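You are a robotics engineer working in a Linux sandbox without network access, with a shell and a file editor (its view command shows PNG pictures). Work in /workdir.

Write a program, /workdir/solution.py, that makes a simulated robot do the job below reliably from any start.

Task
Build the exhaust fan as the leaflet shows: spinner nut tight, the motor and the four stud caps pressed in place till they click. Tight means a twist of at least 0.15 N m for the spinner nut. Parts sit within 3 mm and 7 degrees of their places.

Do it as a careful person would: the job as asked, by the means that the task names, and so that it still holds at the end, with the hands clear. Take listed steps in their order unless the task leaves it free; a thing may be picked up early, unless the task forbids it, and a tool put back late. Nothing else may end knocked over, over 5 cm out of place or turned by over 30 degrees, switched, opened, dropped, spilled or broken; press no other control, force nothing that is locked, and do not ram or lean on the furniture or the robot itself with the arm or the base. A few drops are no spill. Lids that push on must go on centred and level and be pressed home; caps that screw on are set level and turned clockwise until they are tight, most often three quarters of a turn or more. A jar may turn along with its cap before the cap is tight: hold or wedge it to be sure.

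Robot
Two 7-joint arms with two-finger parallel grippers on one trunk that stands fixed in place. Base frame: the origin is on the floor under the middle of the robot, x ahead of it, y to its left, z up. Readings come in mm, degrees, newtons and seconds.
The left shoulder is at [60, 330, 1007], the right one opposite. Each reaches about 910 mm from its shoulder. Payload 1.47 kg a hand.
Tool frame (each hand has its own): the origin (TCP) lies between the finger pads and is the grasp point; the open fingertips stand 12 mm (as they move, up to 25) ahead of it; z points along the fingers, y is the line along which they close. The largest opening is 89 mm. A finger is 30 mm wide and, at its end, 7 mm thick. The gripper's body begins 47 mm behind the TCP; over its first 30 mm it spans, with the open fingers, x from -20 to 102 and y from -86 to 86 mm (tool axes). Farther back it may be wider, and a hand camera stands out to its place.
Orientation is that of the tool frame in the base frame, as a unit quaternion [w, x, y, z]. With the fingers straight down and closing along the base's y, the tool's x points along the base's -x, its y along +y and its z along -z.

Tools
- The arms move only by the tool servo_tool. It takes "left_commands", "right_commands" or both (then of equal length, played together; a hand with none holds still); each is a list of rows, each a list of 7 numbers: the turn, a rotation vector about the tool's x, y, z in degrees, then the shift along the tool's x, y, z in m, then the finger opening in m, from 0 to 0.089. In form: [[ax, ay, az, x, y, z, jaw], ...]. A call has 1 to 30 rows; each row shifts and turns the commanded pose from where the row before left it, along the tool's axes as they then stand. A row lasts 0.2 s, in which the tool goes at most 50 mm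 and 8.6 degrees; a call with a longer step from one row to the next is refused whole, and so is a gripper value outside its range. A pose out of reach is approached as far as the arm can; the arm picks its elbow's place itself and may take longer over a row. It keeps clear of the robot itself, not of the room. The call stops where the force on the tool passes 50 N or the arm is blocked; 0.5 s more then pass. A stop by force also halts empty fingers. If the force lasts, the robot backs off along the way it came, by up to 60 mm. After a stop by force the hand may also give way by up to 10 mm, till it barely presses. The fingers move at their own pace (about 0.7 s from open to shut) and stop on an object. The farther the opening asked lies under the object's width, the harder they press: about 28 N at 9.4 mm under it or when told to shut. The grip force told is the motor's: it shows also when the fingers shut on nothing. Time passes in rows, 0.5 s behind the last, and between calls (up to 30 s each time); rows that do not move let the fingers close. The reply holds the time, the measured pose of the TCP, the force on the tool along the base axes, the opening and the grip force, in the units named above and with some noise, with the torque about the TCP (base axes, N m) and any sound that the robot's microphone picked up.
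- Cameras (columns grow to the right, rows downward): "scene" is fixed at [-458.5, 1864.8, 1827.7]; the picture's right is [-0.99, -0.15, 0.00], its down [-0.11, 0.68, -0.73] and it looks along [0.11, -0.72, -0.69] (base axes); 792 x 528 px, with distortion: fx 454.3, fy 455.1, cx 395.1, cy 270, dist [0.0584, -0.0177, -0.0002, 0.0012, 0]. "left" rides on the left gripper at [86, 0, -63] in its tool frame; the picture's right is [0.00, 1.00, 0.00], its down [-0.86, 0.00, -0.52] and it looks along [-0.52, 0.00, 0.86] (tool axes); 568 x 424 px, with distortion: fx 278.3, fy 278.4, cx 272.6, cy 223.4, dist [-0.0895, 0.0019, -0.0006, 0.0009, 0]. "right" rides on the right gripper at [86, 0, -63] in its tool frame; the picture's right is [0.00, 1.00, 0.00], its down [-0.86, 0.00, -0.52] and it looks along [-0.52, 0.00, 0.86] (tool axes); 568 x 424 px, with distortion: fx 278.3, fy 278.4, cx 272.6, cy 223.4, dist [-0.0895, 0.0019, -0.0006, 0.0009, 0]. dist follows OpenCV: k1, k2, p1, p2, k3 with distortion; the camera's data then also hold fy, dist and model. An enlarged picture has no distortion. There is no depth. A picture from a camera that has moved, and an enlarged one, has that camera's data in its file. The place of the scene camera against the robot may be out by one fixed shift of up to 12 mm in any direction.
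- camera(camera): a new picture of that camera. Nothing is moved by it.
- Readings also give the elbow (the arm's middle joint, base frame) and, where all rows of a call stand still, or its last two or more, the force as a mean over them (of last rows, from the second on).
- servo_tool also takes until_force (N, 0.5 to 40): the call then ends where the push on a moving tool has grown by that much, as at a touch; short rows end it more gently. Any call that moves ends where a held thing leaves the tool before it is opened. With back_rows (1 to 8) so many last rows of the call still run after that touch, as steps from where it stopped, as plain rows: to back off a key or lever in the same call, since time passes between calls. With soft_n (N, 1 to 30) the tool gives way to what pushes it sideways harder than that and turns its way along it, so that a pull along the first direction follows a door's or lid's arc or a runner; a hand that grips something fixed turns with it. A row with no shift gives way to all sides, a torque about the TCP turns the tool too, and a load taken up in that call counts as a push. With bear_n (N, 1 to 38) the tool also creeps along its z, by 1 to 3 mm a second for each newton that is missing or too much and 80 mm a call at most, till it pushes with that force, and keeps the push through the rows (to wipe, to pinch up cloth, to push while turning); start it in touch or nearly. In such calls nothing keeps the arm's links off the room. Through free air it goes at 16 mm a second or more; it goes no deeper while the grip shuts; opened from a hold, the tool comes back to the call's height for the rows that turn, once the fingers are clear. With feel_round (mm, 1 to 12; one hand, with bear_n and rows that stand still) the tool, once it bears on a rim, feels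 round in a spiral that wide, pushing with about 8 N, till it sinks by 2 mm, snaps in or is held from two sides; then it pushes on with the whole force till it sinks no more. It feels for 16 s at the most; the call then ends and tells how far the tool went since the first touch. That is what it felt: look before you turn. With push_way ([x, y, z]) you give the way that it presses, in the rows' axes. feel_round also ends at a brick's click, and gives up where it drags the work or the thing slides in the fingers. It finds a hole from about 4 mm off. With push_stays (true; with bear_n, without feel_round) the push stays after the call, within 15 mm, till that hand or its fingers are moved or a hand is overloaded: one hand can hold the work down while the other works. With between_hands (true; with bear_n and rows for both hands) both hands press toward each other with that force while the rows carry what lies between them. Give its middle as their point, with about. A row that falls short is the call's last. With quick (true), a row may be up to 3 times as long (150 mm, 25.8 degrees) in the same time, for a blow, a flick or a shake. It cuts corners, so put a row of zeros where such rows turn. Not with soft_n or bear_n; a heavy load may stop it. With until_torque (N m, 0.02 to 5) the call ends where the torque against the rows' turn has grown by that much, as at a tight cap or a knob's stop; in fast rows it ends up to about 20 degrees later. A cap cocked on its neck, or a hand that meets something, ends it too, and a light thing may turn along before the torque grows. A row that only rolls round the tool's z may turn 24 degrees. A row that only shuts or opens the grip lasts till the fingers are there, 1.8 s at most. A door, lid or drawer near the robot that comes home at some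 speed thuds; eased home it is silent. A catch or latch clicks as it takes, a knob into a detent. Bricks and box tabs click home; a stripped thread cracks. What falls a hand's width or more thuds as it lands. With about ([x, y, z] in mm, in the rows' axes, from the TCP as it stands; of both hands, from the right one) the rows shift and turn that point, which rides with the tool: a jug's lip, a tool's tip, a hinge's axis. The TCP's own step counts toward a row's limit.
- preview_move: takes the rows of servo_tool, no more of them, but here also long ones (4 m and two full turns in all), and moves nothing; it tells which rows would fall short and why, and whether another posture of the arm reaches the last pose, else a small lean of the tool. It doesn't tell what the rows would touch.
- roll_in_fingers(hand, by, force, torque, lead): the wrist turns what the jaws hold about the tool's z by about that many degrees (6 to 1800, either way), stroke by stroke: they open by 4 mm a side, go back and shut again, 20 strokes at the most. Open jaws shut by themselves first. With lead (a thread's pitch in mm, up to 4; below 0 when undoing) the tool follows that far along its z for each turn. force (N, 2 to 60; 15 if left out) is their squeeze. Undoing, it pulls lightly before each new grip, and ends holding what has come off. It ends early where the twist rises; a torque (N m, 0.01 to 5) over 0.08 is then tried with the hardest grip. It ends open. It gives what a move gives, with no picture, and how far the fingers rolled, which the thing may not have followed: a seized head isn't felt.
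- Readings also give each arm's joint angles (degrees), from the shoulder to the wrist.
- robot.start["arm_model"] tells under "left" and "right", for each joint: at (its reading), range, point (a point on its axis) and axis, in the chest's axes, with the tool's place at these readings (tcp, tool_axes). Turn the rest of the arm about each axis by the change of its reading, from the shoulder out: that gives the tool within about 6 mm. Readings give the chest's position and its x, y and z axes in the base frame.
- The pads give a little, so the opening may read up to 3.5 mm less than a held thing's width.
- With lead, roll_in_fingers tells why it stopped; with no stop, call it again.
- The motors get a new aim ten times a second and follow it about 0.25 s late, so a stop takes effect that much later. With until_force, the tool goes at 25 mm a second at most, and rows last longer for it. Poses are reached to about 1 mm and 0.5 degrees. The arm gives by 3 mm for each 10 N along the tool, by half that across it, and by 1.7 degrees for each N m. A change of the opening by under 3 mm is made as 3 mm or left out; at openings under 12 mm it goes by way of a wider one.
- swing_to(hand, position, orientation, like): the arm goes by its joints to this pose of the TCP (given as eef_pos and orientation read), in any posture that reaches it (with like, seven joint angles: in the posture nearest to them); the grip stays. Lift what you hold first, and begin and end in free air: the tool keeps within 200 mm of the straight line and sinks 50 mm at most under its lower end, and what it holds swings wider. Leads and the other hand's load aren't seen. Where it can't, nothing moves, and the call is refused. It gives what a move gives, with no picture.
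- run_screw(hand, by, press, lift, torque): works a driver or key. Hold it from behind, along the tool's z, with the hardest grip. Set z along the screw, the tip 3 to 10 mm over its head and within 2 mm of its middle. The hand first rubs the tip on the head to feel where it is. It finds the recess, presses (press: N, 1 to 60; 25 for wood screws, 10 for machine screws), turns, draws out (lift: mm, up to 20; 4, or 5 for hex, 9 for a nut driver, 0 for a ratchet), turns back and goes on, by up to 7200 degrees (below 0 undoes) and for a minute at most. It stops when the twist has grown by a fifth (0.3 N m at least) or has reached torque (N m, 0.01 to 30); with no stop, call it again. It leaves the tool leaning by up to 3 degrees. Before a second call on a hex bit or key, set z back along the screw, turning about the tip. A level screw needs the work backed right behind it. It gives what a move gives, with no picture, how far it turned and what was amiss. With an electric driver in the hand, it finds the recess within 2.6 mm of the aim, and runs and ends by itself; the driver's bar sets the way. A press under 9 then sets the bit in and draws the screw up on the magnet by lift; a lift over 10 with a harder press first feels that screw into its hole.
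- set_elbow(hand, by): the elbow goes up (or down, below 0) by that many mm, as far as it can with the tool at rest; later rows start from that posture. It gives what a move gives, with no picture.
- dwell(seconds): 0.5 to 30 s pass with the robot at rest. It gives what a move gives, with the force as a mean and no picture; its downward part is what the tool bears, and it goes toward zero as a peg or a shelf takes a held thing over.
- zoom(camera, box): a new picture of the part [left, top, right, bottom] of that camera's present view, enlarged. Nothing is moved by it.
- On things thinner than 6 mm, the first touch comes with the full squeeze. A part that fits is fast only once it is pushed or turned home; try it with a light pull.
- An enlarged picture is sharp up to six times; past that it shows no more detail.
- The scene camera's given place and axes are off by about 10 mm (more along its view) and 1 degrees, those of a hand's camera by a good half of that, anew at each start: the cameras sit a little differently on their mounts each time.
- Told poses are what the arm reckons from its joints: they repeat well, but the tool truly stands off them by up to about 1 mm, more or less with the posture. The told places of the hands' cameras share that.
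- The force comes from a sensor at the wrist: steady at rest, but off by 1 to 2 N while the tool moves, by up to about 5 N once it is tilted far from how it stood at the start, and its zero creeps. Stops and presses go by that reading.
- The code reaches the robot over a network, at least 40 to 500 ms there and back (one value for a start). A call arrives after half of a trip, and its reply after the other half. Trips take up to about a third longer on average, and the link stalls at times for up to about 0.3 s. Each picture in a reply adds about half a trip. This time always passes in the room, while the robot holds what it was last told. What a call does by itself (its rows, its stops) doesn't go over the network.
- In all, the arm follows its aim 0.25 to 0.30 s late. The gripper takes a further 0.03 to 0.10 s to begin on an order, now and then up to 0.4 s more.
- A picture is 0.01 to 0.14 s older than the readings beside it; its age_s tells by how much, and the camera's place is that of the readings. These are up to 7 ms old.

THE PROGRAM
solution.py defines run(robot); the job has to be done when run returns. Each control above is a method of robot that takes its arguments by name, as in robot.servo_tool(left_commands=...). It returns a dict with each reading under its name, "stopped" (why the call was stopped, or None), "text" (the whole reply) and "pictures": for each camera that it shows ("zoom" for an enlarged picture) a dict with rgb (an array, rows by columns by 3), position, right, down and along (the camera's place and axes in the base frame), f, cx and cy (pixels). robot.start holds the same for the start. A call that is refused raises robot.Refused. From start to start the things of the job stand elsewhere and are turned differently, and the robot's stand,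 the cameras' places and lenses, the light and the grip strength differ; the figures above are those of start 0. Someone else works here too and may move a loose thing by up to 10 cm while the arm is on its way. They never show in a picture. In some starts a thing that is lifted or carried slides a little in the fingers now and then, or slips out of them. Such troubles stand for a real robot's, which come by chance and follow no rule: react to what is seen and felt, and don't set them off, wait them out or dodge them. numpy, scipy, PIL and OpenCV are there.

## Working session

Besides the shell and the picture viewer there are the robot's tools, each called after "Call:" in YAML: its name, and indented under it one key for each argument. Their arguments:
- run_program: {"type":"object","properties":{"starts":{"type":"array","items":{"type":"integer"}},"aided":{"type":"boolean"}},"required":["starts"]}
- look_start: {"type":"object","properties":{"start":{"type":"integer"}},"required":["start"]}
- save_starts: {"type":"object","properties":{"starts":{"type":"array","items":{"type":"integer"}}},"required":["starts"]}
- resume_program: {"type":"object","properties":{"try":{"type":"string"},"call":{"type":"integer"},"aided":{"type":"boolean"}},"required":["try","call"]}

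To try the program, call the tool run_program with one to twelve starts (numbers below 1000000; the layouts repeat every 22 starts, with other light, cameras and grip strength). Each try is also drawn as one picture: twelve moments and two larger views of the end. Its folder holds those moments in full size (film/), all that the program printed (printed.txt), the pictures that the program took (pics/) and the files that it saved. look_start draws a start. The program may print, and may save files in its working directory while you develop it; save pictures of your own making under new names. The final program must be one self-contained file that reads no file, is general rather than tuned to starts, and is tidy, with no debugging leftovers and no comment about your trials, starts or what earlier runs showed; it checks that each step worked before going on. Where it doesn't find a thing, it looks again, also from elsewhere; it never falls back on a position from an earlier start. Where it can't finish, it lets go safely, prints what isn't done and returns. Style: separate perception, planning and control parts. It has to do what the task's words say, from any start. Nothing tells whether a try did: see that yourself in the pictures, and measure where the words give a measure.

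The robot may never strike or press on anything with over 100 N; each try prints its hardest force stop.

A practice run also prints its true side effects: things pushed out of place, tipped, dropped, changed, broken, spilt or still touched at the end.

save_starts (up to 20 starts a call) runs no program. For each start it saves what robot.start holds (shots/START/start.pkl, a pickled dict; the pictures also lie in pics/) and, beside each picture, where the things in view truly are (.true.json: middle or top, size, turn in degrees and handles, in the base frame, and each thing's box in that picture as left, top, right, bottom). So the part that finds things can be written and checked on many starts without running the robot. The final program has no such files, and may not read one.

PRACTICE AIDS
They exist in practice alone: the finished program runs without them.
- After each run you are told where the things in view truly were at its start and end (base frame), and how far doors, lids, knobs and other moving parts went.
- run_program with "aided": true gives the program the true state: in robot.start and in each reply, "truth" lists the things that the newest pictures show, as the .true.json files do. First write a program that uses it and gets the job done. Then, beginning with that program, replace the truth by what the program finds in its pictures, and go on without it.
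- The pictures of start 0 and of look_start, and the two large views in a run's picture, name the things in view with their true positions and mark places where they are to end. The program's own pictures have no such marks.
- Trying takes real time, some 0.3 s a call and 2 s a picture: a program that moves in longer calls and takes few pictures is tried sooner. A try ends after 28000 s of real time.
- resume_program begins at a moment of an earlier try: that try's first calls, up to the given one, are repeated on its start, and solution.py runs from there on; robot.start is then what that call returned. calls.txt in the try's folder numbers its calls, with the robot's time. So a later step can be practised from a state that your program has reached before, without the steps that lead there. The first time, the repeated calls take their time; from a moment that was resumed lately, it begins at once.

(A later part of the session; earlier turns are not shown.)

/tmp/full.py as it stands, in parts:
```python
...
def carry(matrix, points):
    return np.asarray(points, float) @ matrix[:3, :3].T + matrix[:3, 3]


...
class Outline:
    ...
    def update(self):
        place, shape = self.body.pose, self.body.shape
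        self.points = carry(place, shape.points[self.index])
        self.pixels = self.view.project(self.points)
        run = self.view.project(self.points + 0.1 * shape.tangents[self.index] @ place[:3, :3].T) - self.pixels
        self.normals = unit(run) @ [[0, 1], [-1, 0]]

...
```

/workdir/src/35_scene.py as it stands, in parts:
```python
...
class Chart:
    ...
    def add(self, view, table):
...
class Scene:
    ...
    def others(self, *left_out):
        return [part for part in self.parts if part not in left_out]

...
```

```bash
cd /workdir; cat src/70_job.py; cat dev/st.py dev/lg.sh dev/drops.py
```

```text
# ======================================================================================
# Control: moving about, looking around and handling parts
# ======================================================================================

STATIONS = [("left", 360), ("right", -180), ("left", 100), ("right", -40), ("left", 230), ("right", -400),
            ("left", 580)]


@dataclass
class Load:
    """A part in a hand; `hold` is the tool's pose in the part's frame, `origin` where the part was taken."""

    hand: Hand
    part: Part
    width: float
    hold: np.ndarray
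    origin: np.ndarray

    @property
    def pose(self):
        return self.hand.pose @ inverse(self.hold)

    @property
    def held(self):
        return max(self.width - 4, 0.6) < self.hand.gap < self.width + 3

    def check(self):
        if not self.held:
            raise Setback(f"the {self.part.kind.name} is not in the fingers")


class Handler:
    def __init__(self, robot):
        self.left, self.right = Hand(robot, "left"), Hand(robot, "right")
        self.hands = {"left": self.left, "right": self.right}
        self.scene = Scene()
        self.load = None

    def prepare(self, hand):
        """Takes a hand to its rest and calibrates its camera on its fingers."""
        hand.swing_to_rest()
        for tilt in (20, 5, 35):
            hand.move(pose(hand.rest[:3, 3], axes=attitude(0, tilt)))
            views = []
            for opening in (30, 80):
                hand.grip(opening)
                hand.play([hand.row()])
                tips = list(product((-16, 16), (-opening / 2 - 10, opening / 2 + 10), (-5, tip_reach(opening))))
                views.append(hand.look(carry(hand.pose, tips), 15))
            if calibrate(views):
                return

    def withdraw(self, hand):
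        if flat_distance(hand.position, hand.rest[:3, 3]) > 20 or hand.position[2] < self.scene.table + 130:
            hand.lift(max(0.0, self.scene.table + 140 - hand.position[2]), step=25)
            hand.move(hand.rest)
            if np.abs(hand.reading("joint angles")[[0, 2]]).max() > 15:
                hand.swing_to_rest()

    def travel(self, hand, target, opening=None):
        """Takes the empty hand to a pose, over everything on the table, once the other hand is out of the way."""
        self.withdraw(self.right if hand is self.left else self.left)
        height = travel_level(hand.position, target[:3, 3], 50, 70, self.scene.obstacles())
        if hand.position[2] < height - 1:
            hand.lift(height - hand.position[2], step=25)
        hand.go(shifted(target, UP * max(0.0, height - target[2, 3])), opening=opening)
        if target[2, 3] < height - 1:
            hand.go(target, step=20)

    def overlook(self, side, y):
        """Takes a camera straight above the table; gives its whole view, which goes into the chart."""
        hand, scene = self.hands[side], self.scene
        self.travel(hand, viewpoint([670, y, scene.table], 310, 0, CAMERA_PITCH), opening=FULL_OPENING)
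        view = hand.look()
        if hand.mount.wood_warmth is None:
            measure_wood(view, scene.table)
        scene.chart.add(view, scene.table)
        return view

    def find_frame(self):
        scene = self.scene
        for side, y in STATIONS[2:5]:
            hand, rough = self.hands[side], search_frame(self.overlook(side, y), scene.table)
            if scene.frame is None:
                scene.parts.append(Part(FRAME, level(facing(FRAME, rough.pose))))
            frame = scene.frame
            frame.local = level(facing(FRAME, rough.pose, yaw_of(frame.pose)))
            body = sight_frame(hand, frame, scene.others(frame))
            if body.support > GOOD_FIT:
                frame.local, scene.table = level(body.pose), body.pose[2, 3]
                if scene.fitted(VANE):
                    follow_vanes(hand.look(carry(frame.pose, circle(RING_RADIUS, 40))), scene)
                return
        raise Setback("the frame is not seen")

    def survey(self):
        """Finds the frame and every loose part anew, from more places as long as some are missing."""
        scene, riddles, answers = self.scene, [], []
        scene.forget_loose()
        self.find_frame()
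        for number, (side, y) in enumerate(STATIONS):
            hand, middle = self.hands[side], [680, y, scene.table]
            self.overlook(side, y)
            for opening in (FULL_OPENING, 0):
                hand.grip(opening)
                view = hand.look(carry(pose(middle), oblong(180, 220, 0)))
                scene.chart.add(view, scene.table)
                riddles += self.name_patches(hand, view)
            if number > 0:
                answers += solve_riddles(riddles, scene)
                riddles.clear()
                adopt(answers, scene, SURE_TUMBLED)
                if not scene.missing():
                    return
        adopt(answers, scene, LIKELY)

    def name_patches(self, hand, view):
        """Looks closely at each patch of a view that may be a missing part; gives the looks at no standing part."""
        scene, riddles = self.scene, []
        for colour in (ORANGE, GREY):
            for area, point in unexplained(view, colour, scene, 280):
                kinds = [kind for kind in scene.missing() if kind.colour is colour and may_be(kind, area)]
                if kinds and not scene.knows(point, kinds):
                    close = hand.look([point], 125 if GUARD in kinds else 35 + np.sqrt(area) / 2)
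                    merit, part = identify(close, close.project(point), kinds, scene, fit_upright)
                    if merit > SURE_STANDING:
                        scene.parts.append(part)
                    else:
                        riddles.append(Riddle(close, point, kinds, merit))
        return riddles

    def pick(self, part, transfer):
        """Grips a loose part."""
        hand, others, obstacles = self.hands[transfer.side], self.scene.others(part), self.scene.obstacles(part)
        opening = max(70, transfer.width + FINGER_PLAY)
        outlooks = [hovering(part, transfer, height) for height in range(50, 131, 20)]
        self.travel(hand, next((tool for tool in outlooks if clearance(tool, 0, opening, obstacles) > 4), outlooks[-1]),
                    opening)
        self.scene.note(part, sight_loose(hand, part, others, 12))
        hand.go(hovering(part, transfer, 6), 20, transfer.width + FINGER_PLAY)
        self.scene.note(part, sight_closely(hand, part, others))
        grasp = settled(part.pose) @ transfer.hold
        if not hand.move(grasp, step=5, guard=8) and np.linalg.norm(hand.position - grasp[:3, 3]) > 2.5:
            raise Setback(f"the fingers don't get down beside the {part.kind.name}")
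        hand.grip(0)
        self.load = Load(hand, part, transfer.width, inverse(part.pose) @ hand.pose, part.pose)
        self.load.check()

    def take_across(self, place):
        """Carries the held part to a pose, just clear of what stands on the way."""
        load = self.load
        hand, target = load.hand, place @ load.hold
        corners = carry(place, load.part.shape.corners) - target[:3, 3]
        hanging = hand.position[2] - carry(load.pose, load.part.shape.corners)[:, 2].min() + 8
        radius = max(np.hypot(*corners[:, :2].T).max(), hand.gap / 2 + 25)
        height = travel_level(hand.position, target[:3, 3], hanging, radius, self.scene.obstacles(load.part))
        height = max(height, target[2, 3])
        if hand.position[2] < height - 1:
            hand.go(shifted(hand.pose, UP * (height - hand.position[2])), step=10, keep_roll=True)
            load.check()
        hand.go(shifted(target, UP * (height - target[2, 3])), step=25)
        load.check()
        if target[2, 3] < height - 1:
            hand.go(target, step=10)
            load.check()

    def measure_hold(self):
        load = self.load
        self.scene.note(load.part, sight_held(load.hand, load.part, load.hold), FAIR_FIT)
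        load.hold = inverse(load.part.pose) @ load.hand.pose

    def put_down(self, place):
        load = self.load
        self.take_across(shifted(place, UP * 20))
        with suppress(Setback):
            self.measure_hold()
        load.hand.move(shifted(place @ load.hold, -UP), step=4, guard=10)
        load.part.local = level(load.pose) @ load.part.kind.rest[0]
        self.let_go()

    def set_upright(self, place):
        """Lets the held part go just over the table, in a pose from which it falls upright."""
        load = self.load
        self.take_across(shifted(place, UP * 100))
        load.hand.go(shifted(place @ load.hold, UP * 15), step=15)
        load.hand.move(place @ load.hold, step=4, guard=6)
        load.part.local = load.pose
        self.let_go()

    def let_go(self):
        hand, part = self.load.hand, self.load.part
        self.load = None
        hand.ease()
        hand.grip(hand.gap + FINGER_PLAY)
        hand.lift(max(20.0, part.corners[:, 2].max() + 35 - hand.position[2]), step=15)

    def free_hands(self):
        """Puts back what is held and takes both hands up, away from the table."""
        if self.load and self.load.held:
            with suppress(Setback):
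                self.put_down(self.load.origin)
        if self.load and self.load.held:
            self.load.hand.move(shifted(self.load.hand.pose, -UP * 150), step=5, keep_roll=True, guard=6)
            self.let_go()
        self.load = None
        for hand in self.hands.values():
            hand.ease()
            if hand.opening == 0 and hand.gap > 2:
                hand.grip(hand.gap + FINGER_PLAY)
            self.withdraw(hand)


# ======================================================================================
# Control: building the fan
# ======================================================================================

PLACE_TOLERANCE, LEAN_TOLERANCE = 3.0, 10.0
HUB_PLAY = 2.5
NUT_TORQUE, NUT_PITCH = 0.22, 1.0
PRESSES = [(25, 0), (40, 0), (48, 1.5), (48, -1.5)]     # force, and how far ahead of the part's middle
NUDGES = [np.zeros(3)] * 2 + [0.8 * direction(angle) for angle in (180, 0, 120, 300, 240, 60)]
MOST_EFFORTS = 3
MOST_SETBACKS = 7           # at any one step


class Builder(Handler):
    def draw_near(self):
        """Draws the frame by its ring to where the left hand can work on it upright."""
        hand, scene = self.left, self.scene
        for _ in range(2):
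            plan = plan_drag(scene)
            if plan is None or scene.fitted(VANE):
                return
            tool, shift = plan
            self.travel(hand, shifted(tool, UP * 20), opening=20)
            if not hand.move(tool, step=5, guard=8):
                raise Setback("the fingers don't get down over the frame's ring")
            if hand.grip(0) < 1.5:
                raise Setback("the frame's ring is not in the fingers")
            start = hand.position
            hand.move(shifted(hand.pose, shift), step=5, keep_roll=True, guard=20)
            scene.frame.local = shifted(scene.frame.local, (hand.position - start) * [1, 1, 0])
            hand.ease()
            hand.grip(20)
            hand.lift(30)
            self.travel(hand, shifted(inspection_pose(scene.frame.position), UP * 60), opening=FULL_OPENING)
            scene.note(scene.frame, sight_frame(hand, scene.frame, scene.others(scene.frame)))

    def fetch(self, socket):
        """Gets a part for a socket into the left hand; gives the pose that it is to take."""
        for _ in range(4):
            part, transfer = choose_part(self.scene, socket)
            self.pick(part, transfer)
            if transfer.righting:
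                self.set_upright(transfer.goal)
                raise Setback(f"the {part.kind.name} lay awkwardly and was set down anew")
            if transfer.side == "left":
                return transfer.goal
            self.put_down(transfer.goal)
        raise Setback(f"the {socket.kind.name} stays out of the left hand's reach")

    def insert(self, socket, goal):
        """Lowers the held part into its socket, measuring anew whenever it catches on the entry."""
        load, scene = self.load, self.scene
        hand, part, host = load.hand, load.part, scene.first(socket.host)
        local = level(inverse(host.pose) @ goal)
        for nudge in NUDGES:
            above = shifted(host.pose @ local, UP * (socket.entry + 22))
            self.take_across(shifted(above, peek_offset(part.kind, above @ load.hold)))
            self.measure_hold()
            body = fit_host(hand.look(socket_surroundings(host, socket), 6), host, scene)
            scene.note(host, body)
            mouth = level(body.pose @ shifted(local, UP * socket.entry)) @ entry_attitude(part.kind, load.hold)
            home = shifted(mouth @ load.hold, attitude(heading_of(hand.pose)) @ nudge - UP * socket.entry)
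            for height, step in ((socket.entry + 14, 10), (socket.entry + 7, 4)):
                hand.go(shifted(home, UP * height), step)
            clicks = hand.clicks
            if hand.move(shifted(home, UP * (socket.entry + 2.5)), step=2.5, guard=6):
                hand.move(shifted(home, UP * socket.release), step=2.5, guard=6)
            load.check()
            height = hand.position[2] - home[2, 3]
            if height < socket.caught:
                part.host, part.socket, part.local = host, socket, local
                part.fast = hand.clicks > clicks
                self.let_go()
                return part
            hand.lift(socket.entry + 22 - height)
        raise Setback(f"the {part.kind.name} does not go in")

    def inspect(self, part):
        """Looks at a fitted part and what it sits on; gives how high it is over its place, or None if it is off it."""
        hand, scene = self.left, self.scene
        self.travel(hand, inspection_pose(part.position), opening=FULL_OPENING)
        view = hand.look(np.vstack([carry(part.pose, oblong(45, 45, 0)), part.corners]), 6)
        for base in [scene.frame, *([part.host] if part.kind is VANE else [])]:
            seen = fit_host(view, base, scene)
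            scene.note(base, seen)
        body = fit_seated(view, part, scene.others(part))
        off = departure(body.pose, seen.pose @ inverse(base.pose) @ part.pose)
        if part.fast:
            return off[2] if body.support > GOOD_FIT else 0.0
        if body.support < GOOD_FIT:
            part.come_loose(part.pose)
            raise Setback(f"the {part.kind.name} is not seen in its place")
        if np.hypot(*off[:2]) > PLACE_TOLERANCE or lean_of(body.pose) > LEAN_TOLERANCE or off[2] > part.socket.caught:
            part.come_loose(body.pose)
            return None
        return off[2]

    def press_home(self, part, presses, rise):
        """Presses a part with the fingertips, harder each time; tells whether it clicked."""
        hand, tool = self.left, shifted(plan_thumb(self.scene, part), UP * rise)
        self.travel(hand, shifted(tool, UP * 14), opening=part.socket.thumb.width)
        clicks = hand.clicks
        for force, ahead in presses:
            hand.move(shifted(tool, UP * 3 + ahead * direction(heading_of(tool))), step=5, guard=5)
            hand.press(force)
            hand.ease()
            hand.lift(6)
            if hand.clicks > clicks:
                break
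        hand.lift(34)
        return hand.clicks > clicks

    def turn_hub_back(self):
        """Turns the hub, with the fingertips on a vane, back to the way it faced when it was put on."""
        hand, scene, hub = self.left, self.scene, self.scene.first(HUB)
        for _ in range(2):
            turn = -wrap(yaw_of(hub.local), HUB.symmetry)
            if abs(turn) < HUB_PLAY:
                return
            vane = min(scene.fitted(VANE), key=lambda part: flat_distance(part.position, SHOULDERS["left"]))
            tool = plan_thumb(scene, vane)
            self.travel(hand, shifted(tool, UP * 14), opening=0)
            hand.move(shifted(tool, -UP * 3), step=2.5, guard=3)
            hand.move(hub.pose @ pose(-UP, turn) @ inverse(hub.pose) @ hand.pose, step=1, keep_roll=True, guard=10)
            hand.lift(35)
            if self.inspect(vane) is None:
                raise Setback("a vane has come off its tab")

    def tighten(self, nut, rise):
        """Screws the nut down; tells whether it is tight."""
        hand, grip = self.left, NUT.grips[0]
        upright = pose(nut.position + UP * rise, bearing(nut.position - SHOULDERS["left"]))
        tool = upright @ grasp_pose(grip, 0, 0)
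        self.travel(hand, shifted(tool, UP * 25), opening=grip.width + FINGER_PLAY)
        if not hand.move(tool, step=5, guard=8):
            raise Setback("the fingers don't get down beside the spinner nut")
        if abs(hand.grip(0) - grip.width) > 4:
            raise Setback("the spinner nut is not in the fingers")
        tight = hand.screw_down(NUT_TORQUE, NUT_PITCH)
        hand.grip(grip.width + FINGER_PLAY + 6)
        hand.lift(35)
        return tight

    def complete(self, socket):
        """Fills a socket and works on its part till it is seen to be home and, if need be, is fast."""
        for _ in range(2 * MOST_EFFORTS + 2):
            part = self.scene.occupant(socket)
            if part is None:
                self.draw_near()
                if socket.kind is NUT:
                    self.turn_hub_back()
                part = self.insert(socket, self.fetch(socket))
            if part.checked:
                return
            rise = self.inspect(part)
            if rise is None:
                continue
            if socket.fastening == "screw" and rise > 2:
                part.fast = False
            if (part.fast if socket.fastening else rise < 1.5) or part.efforts >= MOST_EFFORTS:
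                part.checked = True
                part.faulty = not part.fast if socket.fastening else rise > PLACE_TOLERANCE
                return
            part.efforts += 1
            if socket.fastening == "screw":
                part.fast = self.tighten(part, rise)
            elif socket.fastening == "click":
                part.fast = self.press_home(part, PRESSES, rise)
            else:
                self.press_home(part, [(5 + 5 * part.efforts, 0)], rise)
        raise Setback(f"the {socket.name} does not stay in its place")

    def recover(self):
        """Frees the hands; parts that nothing holds in place yet are to be looked at again."""
        self.free_hands()
        nut = self.scene.occupant(next(socket for socket in SOCKETS if socket.kind is NUT))
        for part in self.scene.parts:
            if part.kind is VANE and nut is None:
                part.checked = False

    def build(self):
        for hand in self.hands.values():
            self.prepare(hand)
        setbacks = Counter()
        while max(setbacks.values(), default=0) < MOST_SETBACKS:
            try:
                self.survey()
                for socket in SOCKETS:
                    self.complete(socket)
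                return
            except Setback as setback:
                print(f"Looking again: {setback}.")
                setbacks[len(self.unfinished())] += 1
                self.recover()

    def unfinished(self):
        parts = {socket.name: self.scene.occupant(socket) for socket in SOCKETS}
        return [name for name, part in parts.items() if part is None or not part.checked or part.faulty]


def run(robot):
    builder = Builder(robot)
    try:
        builder.build()
    except robot.Refused as refusal:
        print(f"The robot refused a move: {refusal}")
    builder.free_hands()
    unfinished = builder.unfinished()
    print(f"Not done: {', '.join(unfinished)}." if unfinished else "The fan is built.")
"""dev: one-screen summary of runs"""
import sys,glob,re
for d in sorted(sum([glob.glob(f'/workdir/runs/{a}*') for a in sys.argv[1:]],[])):
    out=[]; n=0; low=[]
    for l in open(d+'/log.txt'):
        if l[:4].strip().isdigit():
            n=int(l[:4])
            m=re.search(r"'until_force': (\d\d)",l)
            if 'heard' in l: out.append('[%s%s]'%(re.search(r'heard: ([^|]*)',l).group(1).strip()[:24],' '+m.group(1) if m else ''))
            if 'passed its limit' in l or 'blocked' in l: out.append(f'!!STOP@{n}')
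            if 'leav' in l or 'left the' in l: out.append(f'!!LEFT@{n}')
            if ' roll_' in l and 'N m' in l: out.append('{'+','.join(re.findall(r'([\d.]+) N m',l))+'}')
        elif l.startswith('CHECKPOINT'): out.append('\n  '*(l.split()[1] in('survey','spinner','motor') or 'vane 1' in l)+'| '+''.join(l.split()[1:-1]).replace('stud','').replace('spinner','')+'@'+l.split()[-1])
        elif l.startswith('INSERT'): out.append('ok' if ' in ' in l else 'MISS')
        elif l.startswith('INSPECTED'): out.append(l.split()[-1])
        elif l.startswith('PICK'): out.append(l.split()[1][0].upper()+('(%s)'%re.search(r'lean (\d+)',l).group(1) if int(re.search(r'lean (\d+)',l).group(1))>5 else '')+('>'+l.split('to lean ')[1].split()[0] if 'RIGHTING' in l else ''))
        elif l.startswith(('DROP','GAVEUP')): out.append(l.split()[0])
        elif l.startswith('SETBACK') and 'in complete' in l or 'SETBACK in survey' in l: out.append('' if 'held thing' in l or 'awkward' in l else f'<<{n} '+l.split(' ',3)[3].strip()+'>>')
        elif l.startswith('SURVEYED') and '[]' not in l: out.append(l[l.index('missing'):].strip())
        elif ' SEE ' in l and 'nothing' not in l:
            w=l.split(); s=float(w[3])
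            if s<0.62: low.append(f'{w[1][:8]}.{w[2]}@{n}:{s}')
    print(d.split('/')[-1],' '.join(out)); print('   low:',' '.join(low[:14]),len(low))
#!/bin/bash
# usage: lg.sh run from to  -> condensed log
sed -e 's/stopped in row/STOP/; s/(\(left\|right\) hand): the force on the tool changed by as much as was asked.*//; s/ servo/ s/; s/until_force/uf/' /workdir/runs/$1*/log.txt | awk -v a=${2:-0} -v b=${3:-99999} '{ if ($1 ~ /^[0-9]+$/) n=$1; if (n>=a && n<=b) print }' | if [ -z "$4" ]; then grep -v " s.*F \[-\?[0-3]\.., -\?[0-3]\.., -\?[0-3]\..\].* g [0-9.]* $"; else cat; fi | cut -c1-${W:-200}
"""dev: lets parts go in mid-carry, to practise what follows a slip"""
import hook,lib
from hook import *
class Dropper:
    def __init__(s,B):
        s.B=B; s.left=None; s.dropped=None
        for h in B.hands.values(): s.wrap(h)
    def wrap(s,h):
        real=h.play
        def play(rows,**o):
            L=s.B.load
            if s.left is None or o or L is None or L.hand is not h or h.opening>0: return real(rows,**o)
            for i,r in enumerate(rows):
                s.left-=1000*np.linalg.norm(r[3:6])
                if s.left<=0:
                    s.left=None; rows=[list(r) for r in rows[:i+2]]; rows+=[[0.]*7]*(i+2-len(rows)); rows=[list(r) for r in rows]
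                    for r in rows[i:]: r[6]=(h.gap+5)/1000
                    real(rows+[rows[-1][:0]+[0.]*6+[rows[-1][6]]]); real([[0.]*7]); h.reply['stopped']='the held thing left the tool'; h.aim=None
                    s.dropped=L.part; log('DROP',L.part.kind.name,h.side,h.position.round(0)); return False
            return real(rows,**o)
        h.play=play
NAME={v:k for k,v in KINDS.items()}
def things(B,side): return []
def collect(robot):
    tap=Tap(robot); B=Builder(tap); rng=np.random.default_rng(int(abs(robot.start['left_eef_pos'][0]*977+robot.start['right_eef_pos'][1]*131)))
    try:
        for h in B.hands.values(): B.prepare(h)
        B.survey(); D=Dropper(B); S=B.scene; real=int(rng.choice([0,0,1,3,4,5,6])); out=[]
        for n,socket in enumerate(SOCKETS):
            try:
                if n<real or (socket.kind is GUARD and rng.random()<.7 and real>1): B.complete(socket); continue
                B.draw_near(); before=[t for t in things(B,'left')]
                part,side,tr=choose_part(S,socket); goal=socket_pose(S,socket)
                if side=='right' and rng.random()<.55:
                    B.pick(B.right,part,tr); B.put_down(tr.goal); part,side,tr=choose_part(S,socket)
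                B.pick(B.hands[side],part,tr)
                end=shifted(tr.goal,UP*(20 if side=='right' else socket.entry+10))
                D.left=rng.uniform(.15,1)*(flat_distance(part.position,end[:3,3])+100)
                try: B.take_across(end); D.left=0.; B.load.hand.lift(1); raise Setback('x')
                except Setback: pass
                at=B.load.hand.position; B.free_hands(); S.parts.remove(part)
                if socket.kind in (MOTOR,HUB): part.host,part.socket,part.local=S.first(socket.host),socket,socket.place; S.parts.append(part)
                sd='left' if at[1]>-60 else 'right'; y=float(np.clip(at[1]+rng.uniform(-80,80),-400,500)); B.overlook(sd,y); h=B.hands[sd]
                h.look(carry(pose([680,y,S.table]),oblong(180,220,0))); wide=CALLS[0]
                T=[t for t in tap.log[-1][2].get('truth',[]) if t['name']==NAME[socket.kind]]
                known=[p.corners.mean(0) for p in S.parts if p.kind is socket.kind and not(p is part)]+[np.array(o['truth']['centre']) for o in out if o['kind']==socket.kind.name]
                T=[t for t in T if all(np.linalg.norm(k-t['centre'])>14 for k in known)]
                if not T: log('LOST',socket.name); continue
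                t=min(T,key=lambda t:flat_distance(t['centre'],at)); v=h.look([t['centre']],125 if socket.kind is GUARD else 55); keep(v,[],label='drop')
                checkpoint(B,'dropped'); out.append(dict(kind=socket.kind.name,truth=t,wide=wide,close=CALLS[0]-1,cp=CALLS[0],at=at))
                log('LANDED',socket.kind.name,t['centre'],'tilt',t['tilt'],t['foot_top_z'],'from',at.round(0))
            except Setback as e: log('SKIP',socket.name,e); B.free_hands()
    finally: tap.save(); pickle.dump(out,open('drops.pkl','wb'))
```

Call:
run_program:
  starts: [1,2]

```text
start 1: the program crashed; ended at 26 s after 18 calls; force stops 0; side effects: none; picture: runs/030_start1/film.png
truly, at the start (base frame, mm): exhaust fan frame middle [717.0, 116.0, 762.0], turned -101.0 degrees; blade hub middle [799.0, -199.0, 755.0], turned -91.0 degrees; orange fan vane middle [608.0, -101.0, 753.0], turned -91.0 degrees; orange fan vane middle [607.0, -201.0, 753.0], turned -91.0 degrees; orange fan vane middle [670.0, -102.0, 753.0], turned -91.0 degrees; orange fan vane middle [669.0, -202.0, 753.0], turned -91.0 degrees; orange fan vane middle [732.0, -102.0, 753.0], turned -91.0 degrees; wire guard middle [722.0, 375.0, 776.0], turned -90.0 degrees; square motor middle [800.0, -93.0, 772.0], turned -91.0 degrees; spinner nut middle [731.0, -199.0, 753.0], turned -91.0 degrees; stud cap middle [590.0, 450.0, 751.0], turned -90.0 degrees; stud cap middle [590.0, 400.0, 751.0], turned -90.0 degrees; stud cap middle [590.0, 350.0, 751.0], turned -90.0 degrees; stud cap middle [590.0, 300.0, 751.0], turned -90.0 degrees
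truly, at the end (base frame, mm): exhaust fan frame middle [717.0, 116.0, 762.0], turned -101.0 degrees; blade hub middle [799.0, -199.0, 755.0], turned -91.0 degrees; orange fan vane middle [608.0, -101.0, 753.0], turned -91.0 degrees; orange fan vane middle [607.0, -201.0, 753.0], turned -91.0 degrees; orange fan vane middle [670.0, -102.0, 753.0], turned -91.0 degrees; orange fan vane middle [669.0, -202.0, 753.0], turned -91.0 degrees; orange fan vane middle [732.0, -102.0, 753.0], turned -91.0 degrees; wire guard middle [722.0, 375.0, 776.0], turned -90.0 degrees; square motor middle [800.0, -93.0, 772.0], turned -91.0 degrees; spinner nut middle [731.0, -199.0, 753.0], turned -91.0 degrees; stud cap middle [590.0, 450.0, 751.0], turned -90.0 degrees; stud cap middle [590.0, 400.0, 751.0], turned -90.0 degrees; stud cap middle [590.0, 350.0, 751.0], turned -90.0 degrees; stud cap middle [590.0, 300.0, 751.0], turned -90.0 degrees; guard tray middle [690.0, 375.0, 746.0], turned -90.0 degrees; vane tray middle [707.0, -150.0, 747.0], turned -91.0 degrees
Traceback (most recent call last):
  File "solution.py", line 3, in run
    def run(robot): main(robot,dict(motor=1,hub=1,vane=.4,nut=1,guard=1,cap=1))
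                    ~~~~^^^^^^^^^^^^^^^^^^^^^^^^^^^^^^^^^^^^^^^^^^^^^^^^^^^^^^^
  File "/workdir/dev/slips.py", line 32, in main
    with suppress(KeyboardInterrupt): B.build()
                                      ~~~~~~~^^
  File "/tmp/built_1000.py", line 1984, in build
    self.survey()
    ~~~~~~~~~~~^^
  File "/workdir/dev/hook.py", line 72, in g
    try: r=f(self,*a)
           ~^^^^^^^^^
  File "/tmp/built_1000.py", line 1685, in survey
    self.find_frame()
    ~~~~~~~~~~~~~~~^^
  File "/tmp/built_1000.py", line 1668, in find_frame
    hand, rough = self.hands[side], search_frame(self.overlook(side, y), scene.table)
                                                 ~~~~~~~~~~~~~^^^^^^^^^
  File "/tmp/built_1000.py", line 1658, in overlook
    self.travel(hand, viewpoint([670, y, scene.table], 310, 0, CAMERA_PITCH), opening=FULL_OPENING)
    ~~~~~~~~~~~^^^^^^^^^^^^^^^^^^^^^^^^^^^^^^^^^^^^^^^^^^^^^^^^^^^^^^^^^^^^^^^^^^^^^^^^^^^^^^^^^^^^
  File "/tmp/built_1000.py", line 1648, in travel
    height = travel_level(hand.position, target[:3, 3], 50, 70, self.scene.obstacles())
                                                                ~~~~~~~~~~~~~~~~~~~~^^
  File "/tmp/built_1000.py", line 875, in obstacles
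    return np.vstack([self.chart.rims(self.table), self.surfaces(*left_out)])
                                                   ~~~~~~~~~~~~~^^^^^^^^^^^
  File "/tmp/built_1000.py", line 872, in surfaces
    return np.vstack([carry(part.pose, part.shape.cloud) for part in self.others(*left_out)])
           ~~~~~~~~~^^^^^^^^^^^^^^^^^^^^^^^^^^^^^^^^^^^^^^^^^^^^^^^^^^^^^^^^^^^^^^^^^^^^^^^^^
ValueError: need at least one array to concatenate

start 2: the program crashed; ended at 23 s after 17 calls; force stops 0; side effects: none; picture: runs/030_start2/film.png
truly, at the start (base frame, mm): exhaust fan frame middle [740.0, 67.0, 762.0], turned -82.0 degrees; blade hub middle [777.0, -252.0, 755.0], turned -93.0 degrees; orange fan vane middle [591.0, -145.0, 753.0], turned -93.0 degrees; orange fan vane middle [585.0, -245.0, 753.0], turned -93.0 degrees; orange fan vane middle [653.0, -148.0, 753.0], turned -93.0 degrees; orange fan vane middle [647.0, -248.0, 753.0], turned -93.0 degrees; orange fan vane middle [715.0, -152.0, 753.0], turned -93.0 degrees; wire guard middle [736.0, 326.0, 776.0], turned -88.0 degrees; square motor middle [783.0, -146.0, 772.0], turned -93.0 degrees; spinner nut middle [709.0, -248.0, 753.0], turned -93.0 degrees; stud cap middle [602.0, 397.0, 751.0], turned -88.0 degrees; stud cap middle [603.0, 347.0, 751.0], turned -88.0 degrees; stud cap middle [605.0, 297.0, 751.0], turned -88.0 degrees; stud cap middle [606.0, 247.0, 751.0], turned -88.0 degrees; guard tray middle [704.0, 325.0, 746.0], turned -88.0 degrees
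truly, at the end (base frame, mm): exhaust fan frame middle [740.0, 67.0, 762.0], turned -82.0 degrees; blade hub middle [777.0, -252.0, 755.0], turned -93.0 degrees; orange fan vane middle [591.0, -145.0, 753.0], turned -93.0 degrees; orange fan vane middle [585.0, -245.0, 753.0], turned -93.0 degrees; orange fan vane middle [653.0, -148.0, 753.0], turned -93.0 degrees; orange fan vane middle [647.0, -248.0, 753.0], turned -93.0 degrees; orange fan vane middle [715.0, -152.0, 753.0], turned -93.0 degrees; wire guard middle [736.0, 326.0, 776.0], turned -88.0 degrees; square motor middle [783.0, -146.0, 772.0], turned -93.0 degrees; spinner nut middle [709.0, -248.0, 753.0], turned -93.0 degrees; stud cap middle [602.0, 397.0, 751.0], turned -88.0 degrees; stud cap middle [603.0, 347.0, 751.0], turned -88.0 degrees; stud cap middle [605.0, 297.0, 751.0], turned -88.0 degrees; stud cap middle [606.0, 247.0, 751.0], turned -88.0 degrees; guard tray middle [704.0, 325.0, 746.0], turned -88.0 degrees; vane tray middle [688.0, -199.0, 747.0], turned -93.0 degrees
Traceback (most recent call last):
  File "solution.py", line 3, in run
    def run(robot): main(robot,dict(motor=1,hub=1,vane=.4,nut=1,guard=1,cap=1))
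                    ~~~~^^^^^^^^^^^^^^^^^^^^^^^^^^^^^^^^^^^^^^^^^^^^^^^^^^^^^^^
  File "/workdir/dev/slips.py", line 32, in main
    with suppress(KeyboardInterrupt): B.build()
                                      ~~~~~~~^^
  File "/tmp/built_1000.py", line 1984, in build
    self.survey()
    ~~~~~~~~~~~^^
  File "/workdir/dev/hook.py", line 72, in g
    try: r=f(self,*a)
           ~^^^^^^^^^
  File "/tmp/built_1000.py", line 1685, in survey
    self.find_frame()
    ~~~~~~~~~~~~~~~^^
  File "/tmp/built_1000.py", line 1668, in find_frame
    hand, rough = self.hands[side], search_frame(self.overlook(side, y), scene.table)
                                                 ~~~~~~~~~~~~~^^^^^^^^^
  File "/tmp/built_1000.py", line 1658, in overlook
    self.travel(hand, viewpoint([670, y, scene.table], 310, 0, CAMERA_PITCH), opening=FULL_OPENING)
    ~~~~~~~~~~~^^^^^^^^^^^^^^^^^^^^^^^^^^^^^^^^^^^^^^^^^^^^^^^^^^^^^^^^^^^^^^^^^^^^^^^^^^^^^^^^^^^^
  File "/tmp/built_1000.py", line 1648, in travel
    height = travel_level(hand.position, target[:3, 3], 50, 70, self.scene.obstacles())
                                                                ~~~~~~~~~~~~~~~~~~~~^^
  File "/tmp/built_1000.py", line 875, in obstacles
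    return np.vstack([self.chart.rims(self.table), self.surfaces(*left_out)])
                                                   ~~~~~~~~~~~~~^^^^^^^^^^^
  File "/tmp/built_1000.py", line 872, in surfaces
    return np.vstack([carry(part.pose, part.shape.cloud) for part in self.others(*left_out)])
           ~~~~~~~~~^^^^^^^^^^^^^^^^^^^^^^^^^^^^^^^^^^^^^^^^^^^^^^^^^^^^^^^^^^^^^^^^^^^^^^^^^
ValueError: need at least one array to concatenate
```

```bash
cd /workdir; python - <<'E'
p='src/35_scene.py'; s=open(p).read()
s=s.replace("""        return np.vstack([carry(part.pose, part.shape.cloud) for part in self.others(*left_out)])
""","""        clouds = [carry(part.pose, part.shape.cloud) for part in self.others(*left_out)]
        return np.vstack([np.zeros((0, 3)), *clouds])
""")
open(p,'w').write(s)
E
cat > dev/lint.py <<'E'
"""dev: undefined and unused global names"""
import ast,builtins,glob,re,collections
src=''.join(open(f).read() for f in sorted(glob.glob('/workdir/src/*.py'))); t=ast.parse(src)
stores=set(); loads=collections.Counter(); attrs=collections.Counter(); defs=[]
for n in ast.walk(t):
    if isinstance(n,ast.Name): (loads.update([n.id]) if isinstance(n.ctx,ast.Load) else stores.add(n.id))
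    elif isinstance(n,(ast.FunctionDef,ast.ClassDef)): stores.add(n.name); defs.append(n.name)
    elif isinstance(n,ast.arg): stores.add(n.arg)
    elif isinstance(n,ast.alias): stores.add(n.asname or n.name)
    elif isinstance(n,ast.ExceptHandler) and n.name: stores.add(n.name)
    elif isinstance(n,ast.Attribute) and isinstance(n.ctx,ast.Load): attrs[n.attr]+=1
print('undefined',[n for n in loads if n not in stores and not hasattr(builtins,n)])
print('unused',[n for n in stores if not loads[n] and not attrs[n] and not n.startswith('_')])
print('unused attrs',{n.attr for n in ast.walk(t) if isinstance(n,ast.Attribute) and isinstance(n.ctx,ast.Store) and not attrs[n.attr]})
for f in ast.walk(t):
    if isinstance(f,ast.FunctionDef):
        L={n.id for n in ast.walk(f) if isinstance(n,ast.Name) and isinstance(n.ctx,ast.Load)}
        S={n.id for n in ast.walk(f) if isinstance(n,ast.Name) and isinstance(n.ctx,ast.Store)}|{a.arg for a in f.args.args}
        u=[n for n in S-L if not n.startswith('_') and n!='self']
        if u: print(f.name,'unused',u)
E
python dev/lint.py
```

```text
undefined []
unused []
unused attrs set()
```

Call:
run_program:
  starts: [1]

```text
start 1: the program ran to its end; ended at 353 s after 244 calls; force stops 0; side effects: none; picture: runs/031_start1/film.png
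truly, at the start (base frame, mm): exhaust fan frame middle [717.0, 116.0, 762.0], turned -101.0 degrees; blade hub middle [799.0, -199.0, 755.0], turned -91.0 degrees; orange fan vane middle [608.0, -101.0, 753.0], turned -91.0 degrees; orange fan vane middle [607.0, -201.0, 753.0], turned -91.0 degrees; orange fan vane middle [670.0, -102.0, 753.0], turned -91.0 degrees; orange fan vane middle [669.0, -202.0, 753.0], turned -91.0 degrees; orange fan vane middle [732.0, -102.0, 753.0], turned -91.0 degrees; wire guard middle [722.0, 375.0, 776.0], turned -90.0 degrees; square motor middle [800.0, -93.0, 772.0], turned -91.0 degrees; spinner nut middle [731.0, -199.0, 753.0], turned -91.0 degrees; stud cap middle [590.0, 450.0, 751.0], turned -90.0 degrees; stud cap middle [590.0, 400.0, 751.0], turned -90.0 degrees; stud cap middle [590.0, 350.0, 751.0], turned -90.0 degrees; stud cap middle [590.0, 300.0, 751.0], turned -90.0 degrees
truly, at the end (base frame, mm): exhaust fan frame middle [703.0, 120.0, 762.0], turned -101.0 degrees; blade hub middle [799.0, -199.0, 755.0], turned -91.0 degrees; orange fan vane middle [608.0, -101.0, 753.0], turned -91.0 degrees; orange fan vane middle [607.0, -201.0, 753.0], turned -91.0 degrees; orange fan vane middle [670.0, -102.0, 753.0], turned -91.0 degrees; orange fan vane middle [669.0, -202.0, 753.0], turned -91.0 degrees; orange fan vane middle [732.0, -102.0, 753.0], turned -91.0 degrees; wire guard middle [722.0, 375.0, 776.0], turned -90.0 degrees; square motor middle [660.0, 129.0, 778.0], turned -164.0 degrees; spinner nut middle [731.0, -199.0, 753.0], turned -91.0 degrees; stud cap middle [590.0, 450.0, 751.0], turned -90.0 degrees; stud cap middle [590.0, 400.0, 751.0], turned -90.0 degrees; stud cap middle [590.0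, 350.0, 751.0], turned -90.0 degrees; stud cap middle [590.0, 300.0, 751.0], turned -90.0 degrees; guard tray middle [690.0, 375.0, 746.0], turned -90.0 degrees; vane tray middle [707.0, -150.0, 747.0], turned -91.0 degrees
Looking again: the left hand did not get there: the held thing left the tool.
Looking again: the fingers don't get down beside the motor.
Looking again: no way to take the motor.
not done: ['motor', 'hub', 'vane 1', 'vane 2', 'vane 3', 'vane 4', 'vane 5', 'spinner nut', 'guard', 'stud cap 1', 'stud cap 2', 'stud cap 3', 'stud cap 4']
```

```bash
cd /workdir; python dev/st.py 031; dev/lg.sh 031 60 244 | grep -v "MERIT" | tail -90; ls runs/031_start1 | tail -30
```

```text
031_start1 
  | survey@18 
  | motor@53 R L DROP  
  | survey@81 
  | motor@129 L(12) <<146 the fingers don't get down beside the motor>> 
  | survey@149 
  | motor@193 <<193 no way to take the motor>> 
  | survey@196 
  | motor@242 <<242 no way to take the motor>> GAVEUP
   low:  0
       SEE held motor 0.85 [548.62, 12.15, 761.81] yaw -90.1 lean 0.0 d [-0.1, 0.2, -0.2, 0.0, -0.1, 0.0]
PICK left motor [548.  13. 740.] lean 0 cost 2.3 tilt 5 width 52 
       SEE loose motor 0.88 [548.94, 8.04, 740.16] yaw -89.6 lean 0.3 d [0.7, -4.5, 0.0, -0.1, -0.3, 0.0]
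       SEE closely motor 0.88 [548.81, 7.77, 740.32] yaw -89.6 lean 0.3 d [-0.1, -0.3, 0.2, -0.0, 0.0, -0.0]
DROP motor left [686. 120. 837.]
SETBACK in complete the left hand did not get there: the held thing left the tool
CHECKPOINT survey 81
       SEE frame frame 0.87 [717.31, 113.07, 741.1] yaw -101.1 lean 0.1 d [-0.3, 0.1, 0.0, -0.0, -0.0, 0.1]
SURVEYED table 741.1 missing [] trays 2
CHECKPOINT motor 129
 134  207.1 l s 3 {'uf': 20} [632.7, 142.8, 797.9] h71.6 t0.6 F [4.5, -0.6, 0.3] M [-0.07, -0.05, 0.05] g 4.3 
 135  208.0 l s 1 {'uf': 20} [629.8, 143.8, 798.0] h71.8 t0.4 F [4.4, -1.8, -0.5] M [0.01, -0.08, -0.15] g 4.3 
       SEE frame frame 0.90 [703.78, 117.33, 740.62] yaw -101.2 lean 0.2 d [0.3, -0.1, -0.5, -0.1, -0.2, -0.1]
PICK left motor [679. 120. 751.] lean 12 cost 2.1 tilt 12 width 52 
       SEE loose motor 0.65 [665.85, 125.27, 751.03] yaw -74.8 lean 11.0 d [-13.1, 4.8, 0.0, -0.2, 0.8, -0.7]
       SEE closely motor 0.89 [665.53, 125.07, 750.84] yaw -74.7 lean 11.8 d [-0.3, -0.2, -0.2, 0.2, -0.9, 0.1]
 146  224.3 l s13 {'uf': 8} [661.3, 128.7, 798.3] h14.2 t11.8 F [1.0, -0.5, 0.1] M [-0.02, 0.0, -0.05] g 63.5 STOP 12 
SETBACK in pick the fingers don't get down beside the motor
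SETBACK in complete the fingers don't get down beside the motor
CHECKPOINT survey 149
       SEE frame frame 0.87 [703.17, 117.29, 741.16] yaw -101.1 lean 0.1 d [-0.5, -0.3, 0.2, -0.0, -0.1, 0.0]
SURVEYED table 741.2 missing [] trays 2
CHECKPOINT motor 193
SETBACK in complete no way to take the motor
CHECKPOINT survey 196
       SEE frame frame 0.87 [703.14, 117.34, 741.09] yaw -101.1 lean 0.1 d [-0.4, -0.4, 0.2, -0.0, -0.1, 0.0]
SURVEYED table 741.1 missing [] trays 2
CHECKPOINT motor 242
SETBACK in complete no way to take the motor
GAVEUP motor no way to take the motor
o0160_043_upright_cap.jpg
o0161_044_upright_cap.jpg
o0162_045_upright_cap.jpg
o0173_046_upright_vane.jpg
o0174_047_upright_vane.jpg
o0175_048_upright_vane.jpg
o0176_049_upright_vane.jpg
o0177_050_upright_vane.jpg
o0178_051_upright_hub.jpg
o0179_052_upright_nut.jpg
o0190_053_upright_motor.jpg
o0199_054_frame_frame.jpg
o0204_055_upright_guard.jpg
o0206_056_upright_cap.jpg
o0207_057_upright_cap.jpg
o0208_058_upright_cap.jpg
o0209_059_upright_cap.jpg
o0219_060_upright_vane.jpg
o0220_061_upright_vane.jpg
o0221_062_upright_vane.jpg
o0222_063_upright_vane.jpg
o0223_064_upright_vane.jpg
o0224_065_upright_hub.jpg
o0225_066_upright_nut.jpg
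o0236_067_upright_motor.jpg
o0241_068_upright_motor.jpg
pics
printed.txt
rec.pkl
solution.py
```

View /workdir/runs/031_start1/film.png

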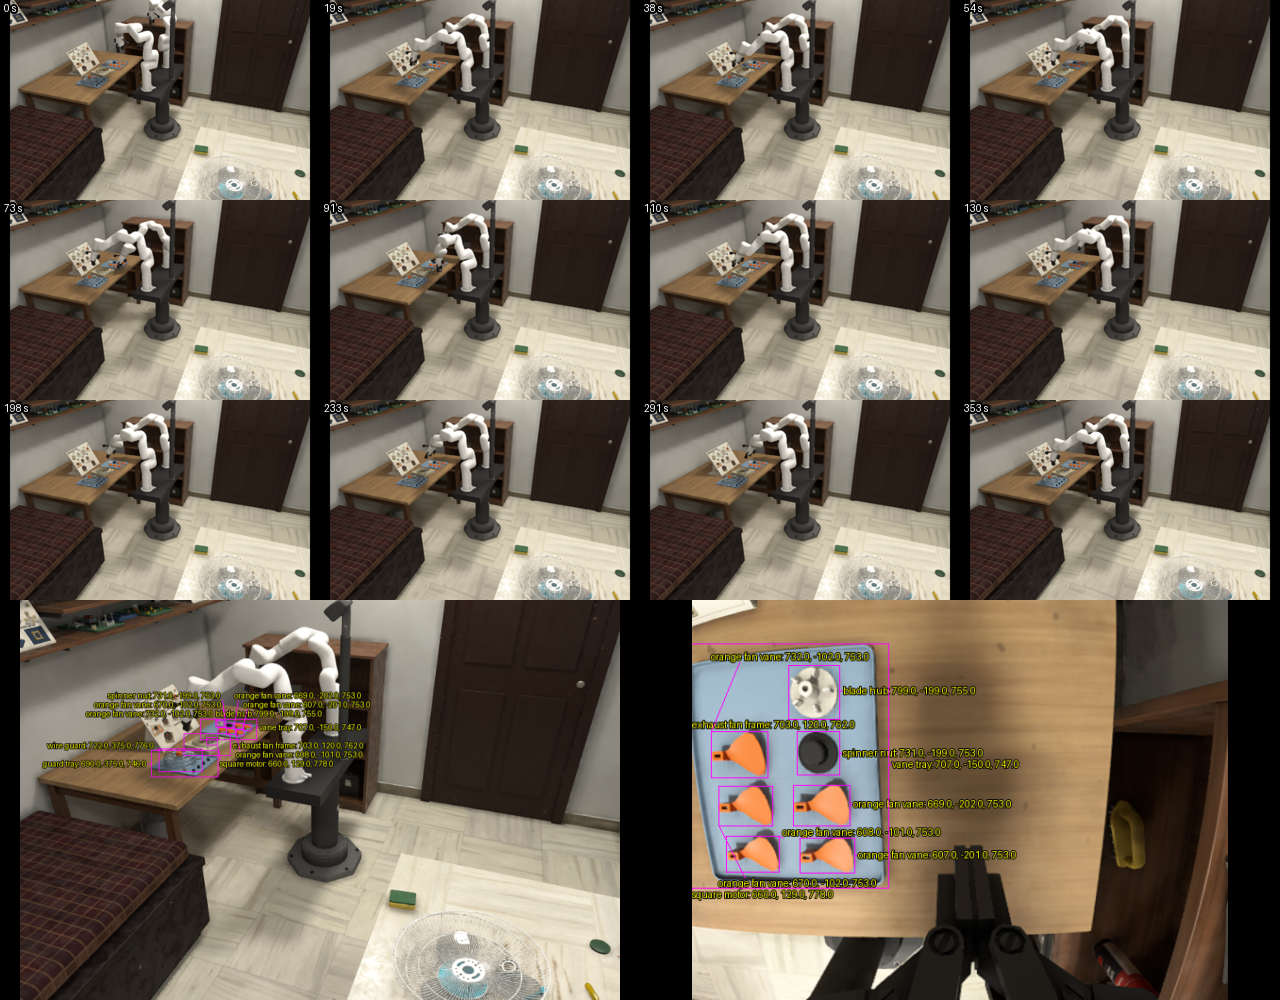

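```bash
cd /workdir; cat dev/pics.py | head -30; ls runs/031_start1 | grep -i "motor\|frame" | tr '\n' ' '; dev/lg.sh 031 129 150 all
```

```text
"""dev: sheet of overlays: run:lo:hi[:pattern] ..."""
import sys,glob
from PIL import Image
cols,sc=int(sys.argv[1]),float(sys.argv[2]); F=[]
for a in sys.argv[3:]:
    r,lo,hi,*p=a.split(':'); F+=[f for f in sorted(glob.glob(f'/workdir/runs/{r}/o*.jpg')) if int(lo)<=int(f.split('/')[-1][1:5])<=int(hi) and (not p or p[0] in f)]
w,h=int(568*sc),int(424*sc); W=Image.new('RGB',(w*cols,h*((len(F)+cols-1)//cols)))
for k,f in enumerate(F): W.paste(Image.open(f).resize((w,h),Image.LANCZOS),(k%cols*w,k//cols*h))
W.save('/tmp/v.png'); print(len(F))
o0021_000_frame_frame.jpg o0048_011_upright_motor.jpg o0055_014_loose_motor.jpg o0057_015_closely_motor.jpg o0063_016_held_motor.jpg o0071_017_loose_motor.jpg o0073_018_closely_motor.jpg o0084_019_frame_frame.jpg o0114_032_tumbled_motor.jpg o0121_033_upright_motor.jpg o0126_034_upright_motor.jpg o0128_035_tumbled_motor.jpg o0128_036_tumbled_motor.jpg o0141_037_frame_frame.jpg o0143_038_loose_motor.jpg o0145_039_closely_motor.jpg o0152_040_frame_frame.jpg o0190_053_upright_motor.jpg o0199_054_frame_frame.jpg o0236_067_upright_motor.jpg o0241_068_upright_motor.jpg  129  198.2 l s 1  [629.3, 101.9, 952.8] h-0.1 t31.2 F [-0.2, 0.0, -0.2] M [-0.01, -0.04, -0.02] g 0.0 
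CHECKPOINT motor 129
 130  202.0 l s13  [644.3, 138.9, 868.7] h71.8 t0.1 F [-0.2, -0.2, -0.2] M [0.02, -0.01, 0.0] g 20.0 
 131  203.3 l s 3  [643.6, 138.4, 817.6] h71.7 t0.1 F [0.0, 0.2, 0.0] M [-0.02, 0.02, -0.01] g 20.0 
 132  204.7 l s 4 {'uf': 8} [643.9, 139.2, 797.9] h71.7 t0.3 F [0.1, -0.1, -0.3] M [0.01, 0.03, 0.0] g 20.0 
 133  205.8 l s 1  [643.6, 139.4, 797.7] h71.9 t0.3 F [-1.6, 0.6, -0.1] M [-0.02, 0.03, 0.11] g 4.3 
 134  207.1 l s 3 {'uf': 20} [632.7, 142.8, 797.9] h71.6 t0.6 F [4.5, -0.6, 0.3] M [-0.07, -0.05, 0.05] g 4.3 
 135  208.0 l s 1 {'uf': 20} [629.8, 143.8, 798.0] h71.8 t0.4 F [4.4, -1.8, -0.5] M [0.01, -0.08, -0.15] g 4.3 
 136  209.5 l s 1  [629.8, 143.8, 798.0] h71.7 t0.4 F [0.2, -0.2, -0.4] M [0.03, 0.05, 0.0] g 20.0 
 137  211.0 l s 4  [627.1, 144.9, 826.6] h72.2 t0.5 F [0.2, 0.2, -0.4] M [-0.04, 0.05, 0.0] g 20.0 
 138  211.8 l s 1  [630.5, 143.7, 828.2] h71.7 t0.5 F [0.4, 0.0, -0.3] M [0.0, 0.08, 0.0] g 20.0 
 139  212.9 l s 2  [630.6, 143.6, 867.8] h71.7 t0.5 F [0.0, -0.3, -0.8] M [0.04, 0.03, 0.0] g 20.0 
 140  216.0 l s12  [707.0, 117.7, 883.7] h-18.6 t0.3 F [-0.1, -0.1, 0.4] M [0.01, 0.0, 0.0] g 88.7 
       SEE frame frame 0.90 [703.78, 117.33, 740.62] yaw -101.2 lean 0.2 d [0.3, -0.1, -0.5, -0.1, -0.2, -0.1]
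PICK left motor [679. 120. 751.] lean 12 cost 2.1 tilt 12 width 52 
 142  218.9 l s 6  [671.5, 132.5, 884.0] h15.6 t11.4 F [-0.2, 0.2, 0.1] M [-0.01, 0.0, -0.03] g 69.7 
       SEE loose motor 0.65 [665.85, 125.27, 751.03] yaw -74.8 lean 11.0 d [-13.1, 4.8, 0.0, -0.2, 0.8, -0.7]
 144  220.9 l s 3  [659.6, 133.7, 840.6] h15.0 t11.1 F [0.0, 0.0, 0.2] M [-0.01, 0.02, -0.01] g 63.5 
       SEE closely motor 0.89 [665.53, 125.07, 750.84] yaw -74.7 lean 11.8 d [-0.3, -0.2, -0.2, 0.2, -0.9, 0.1]
 146  224.3 l s13 {'uf': 8} [661.3, 128.7, 798.3] h14.2 t11.8 F [1.0, -0.5, 0.1] M [-0.02, 0.0, -0.05] g 63.5 STOP 12 
SETBACK in pick the fingers don't get down beside the motor
SETBACK in complete the fingers don't get down beside the motor
 147  225.8 l s 4  [660.3, 129.8, 880.4] h14.3 t11.7 F [-0.2, -0.1, -0.7] M [0.0, -0.03, -0.01] g 63.5 
 148  227.8 l s 7  [660.0, 357.1, 960.8] h0.2 t20.3 F [-0.4, -0.2, -0.1] M [0.01, -0.04, -0.02] g 63.5 
 149  228.7 l s 1  [660.0, 357.5, 960.3] h0.5 t20.1 F [0.1, 0.1, -0.3] M [-0.01, 0.01, -0.03] g 63.5 
CHECKPOINT survey 149
 150  231.6 l s 7  [629.0, 103.2, 951.6] h-0.1 t30.7 F [-0.2, 0.4, -0.3] M [-0.06, -0.05, -0.07] g 88.7 
       SEE frame frame 0.87 [703.17, 117.29, 741.16] yaw -101.1 lean 0.1 d [-0.5, -0.3, 0.2, -0.0, -0.1, 0.0]
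```

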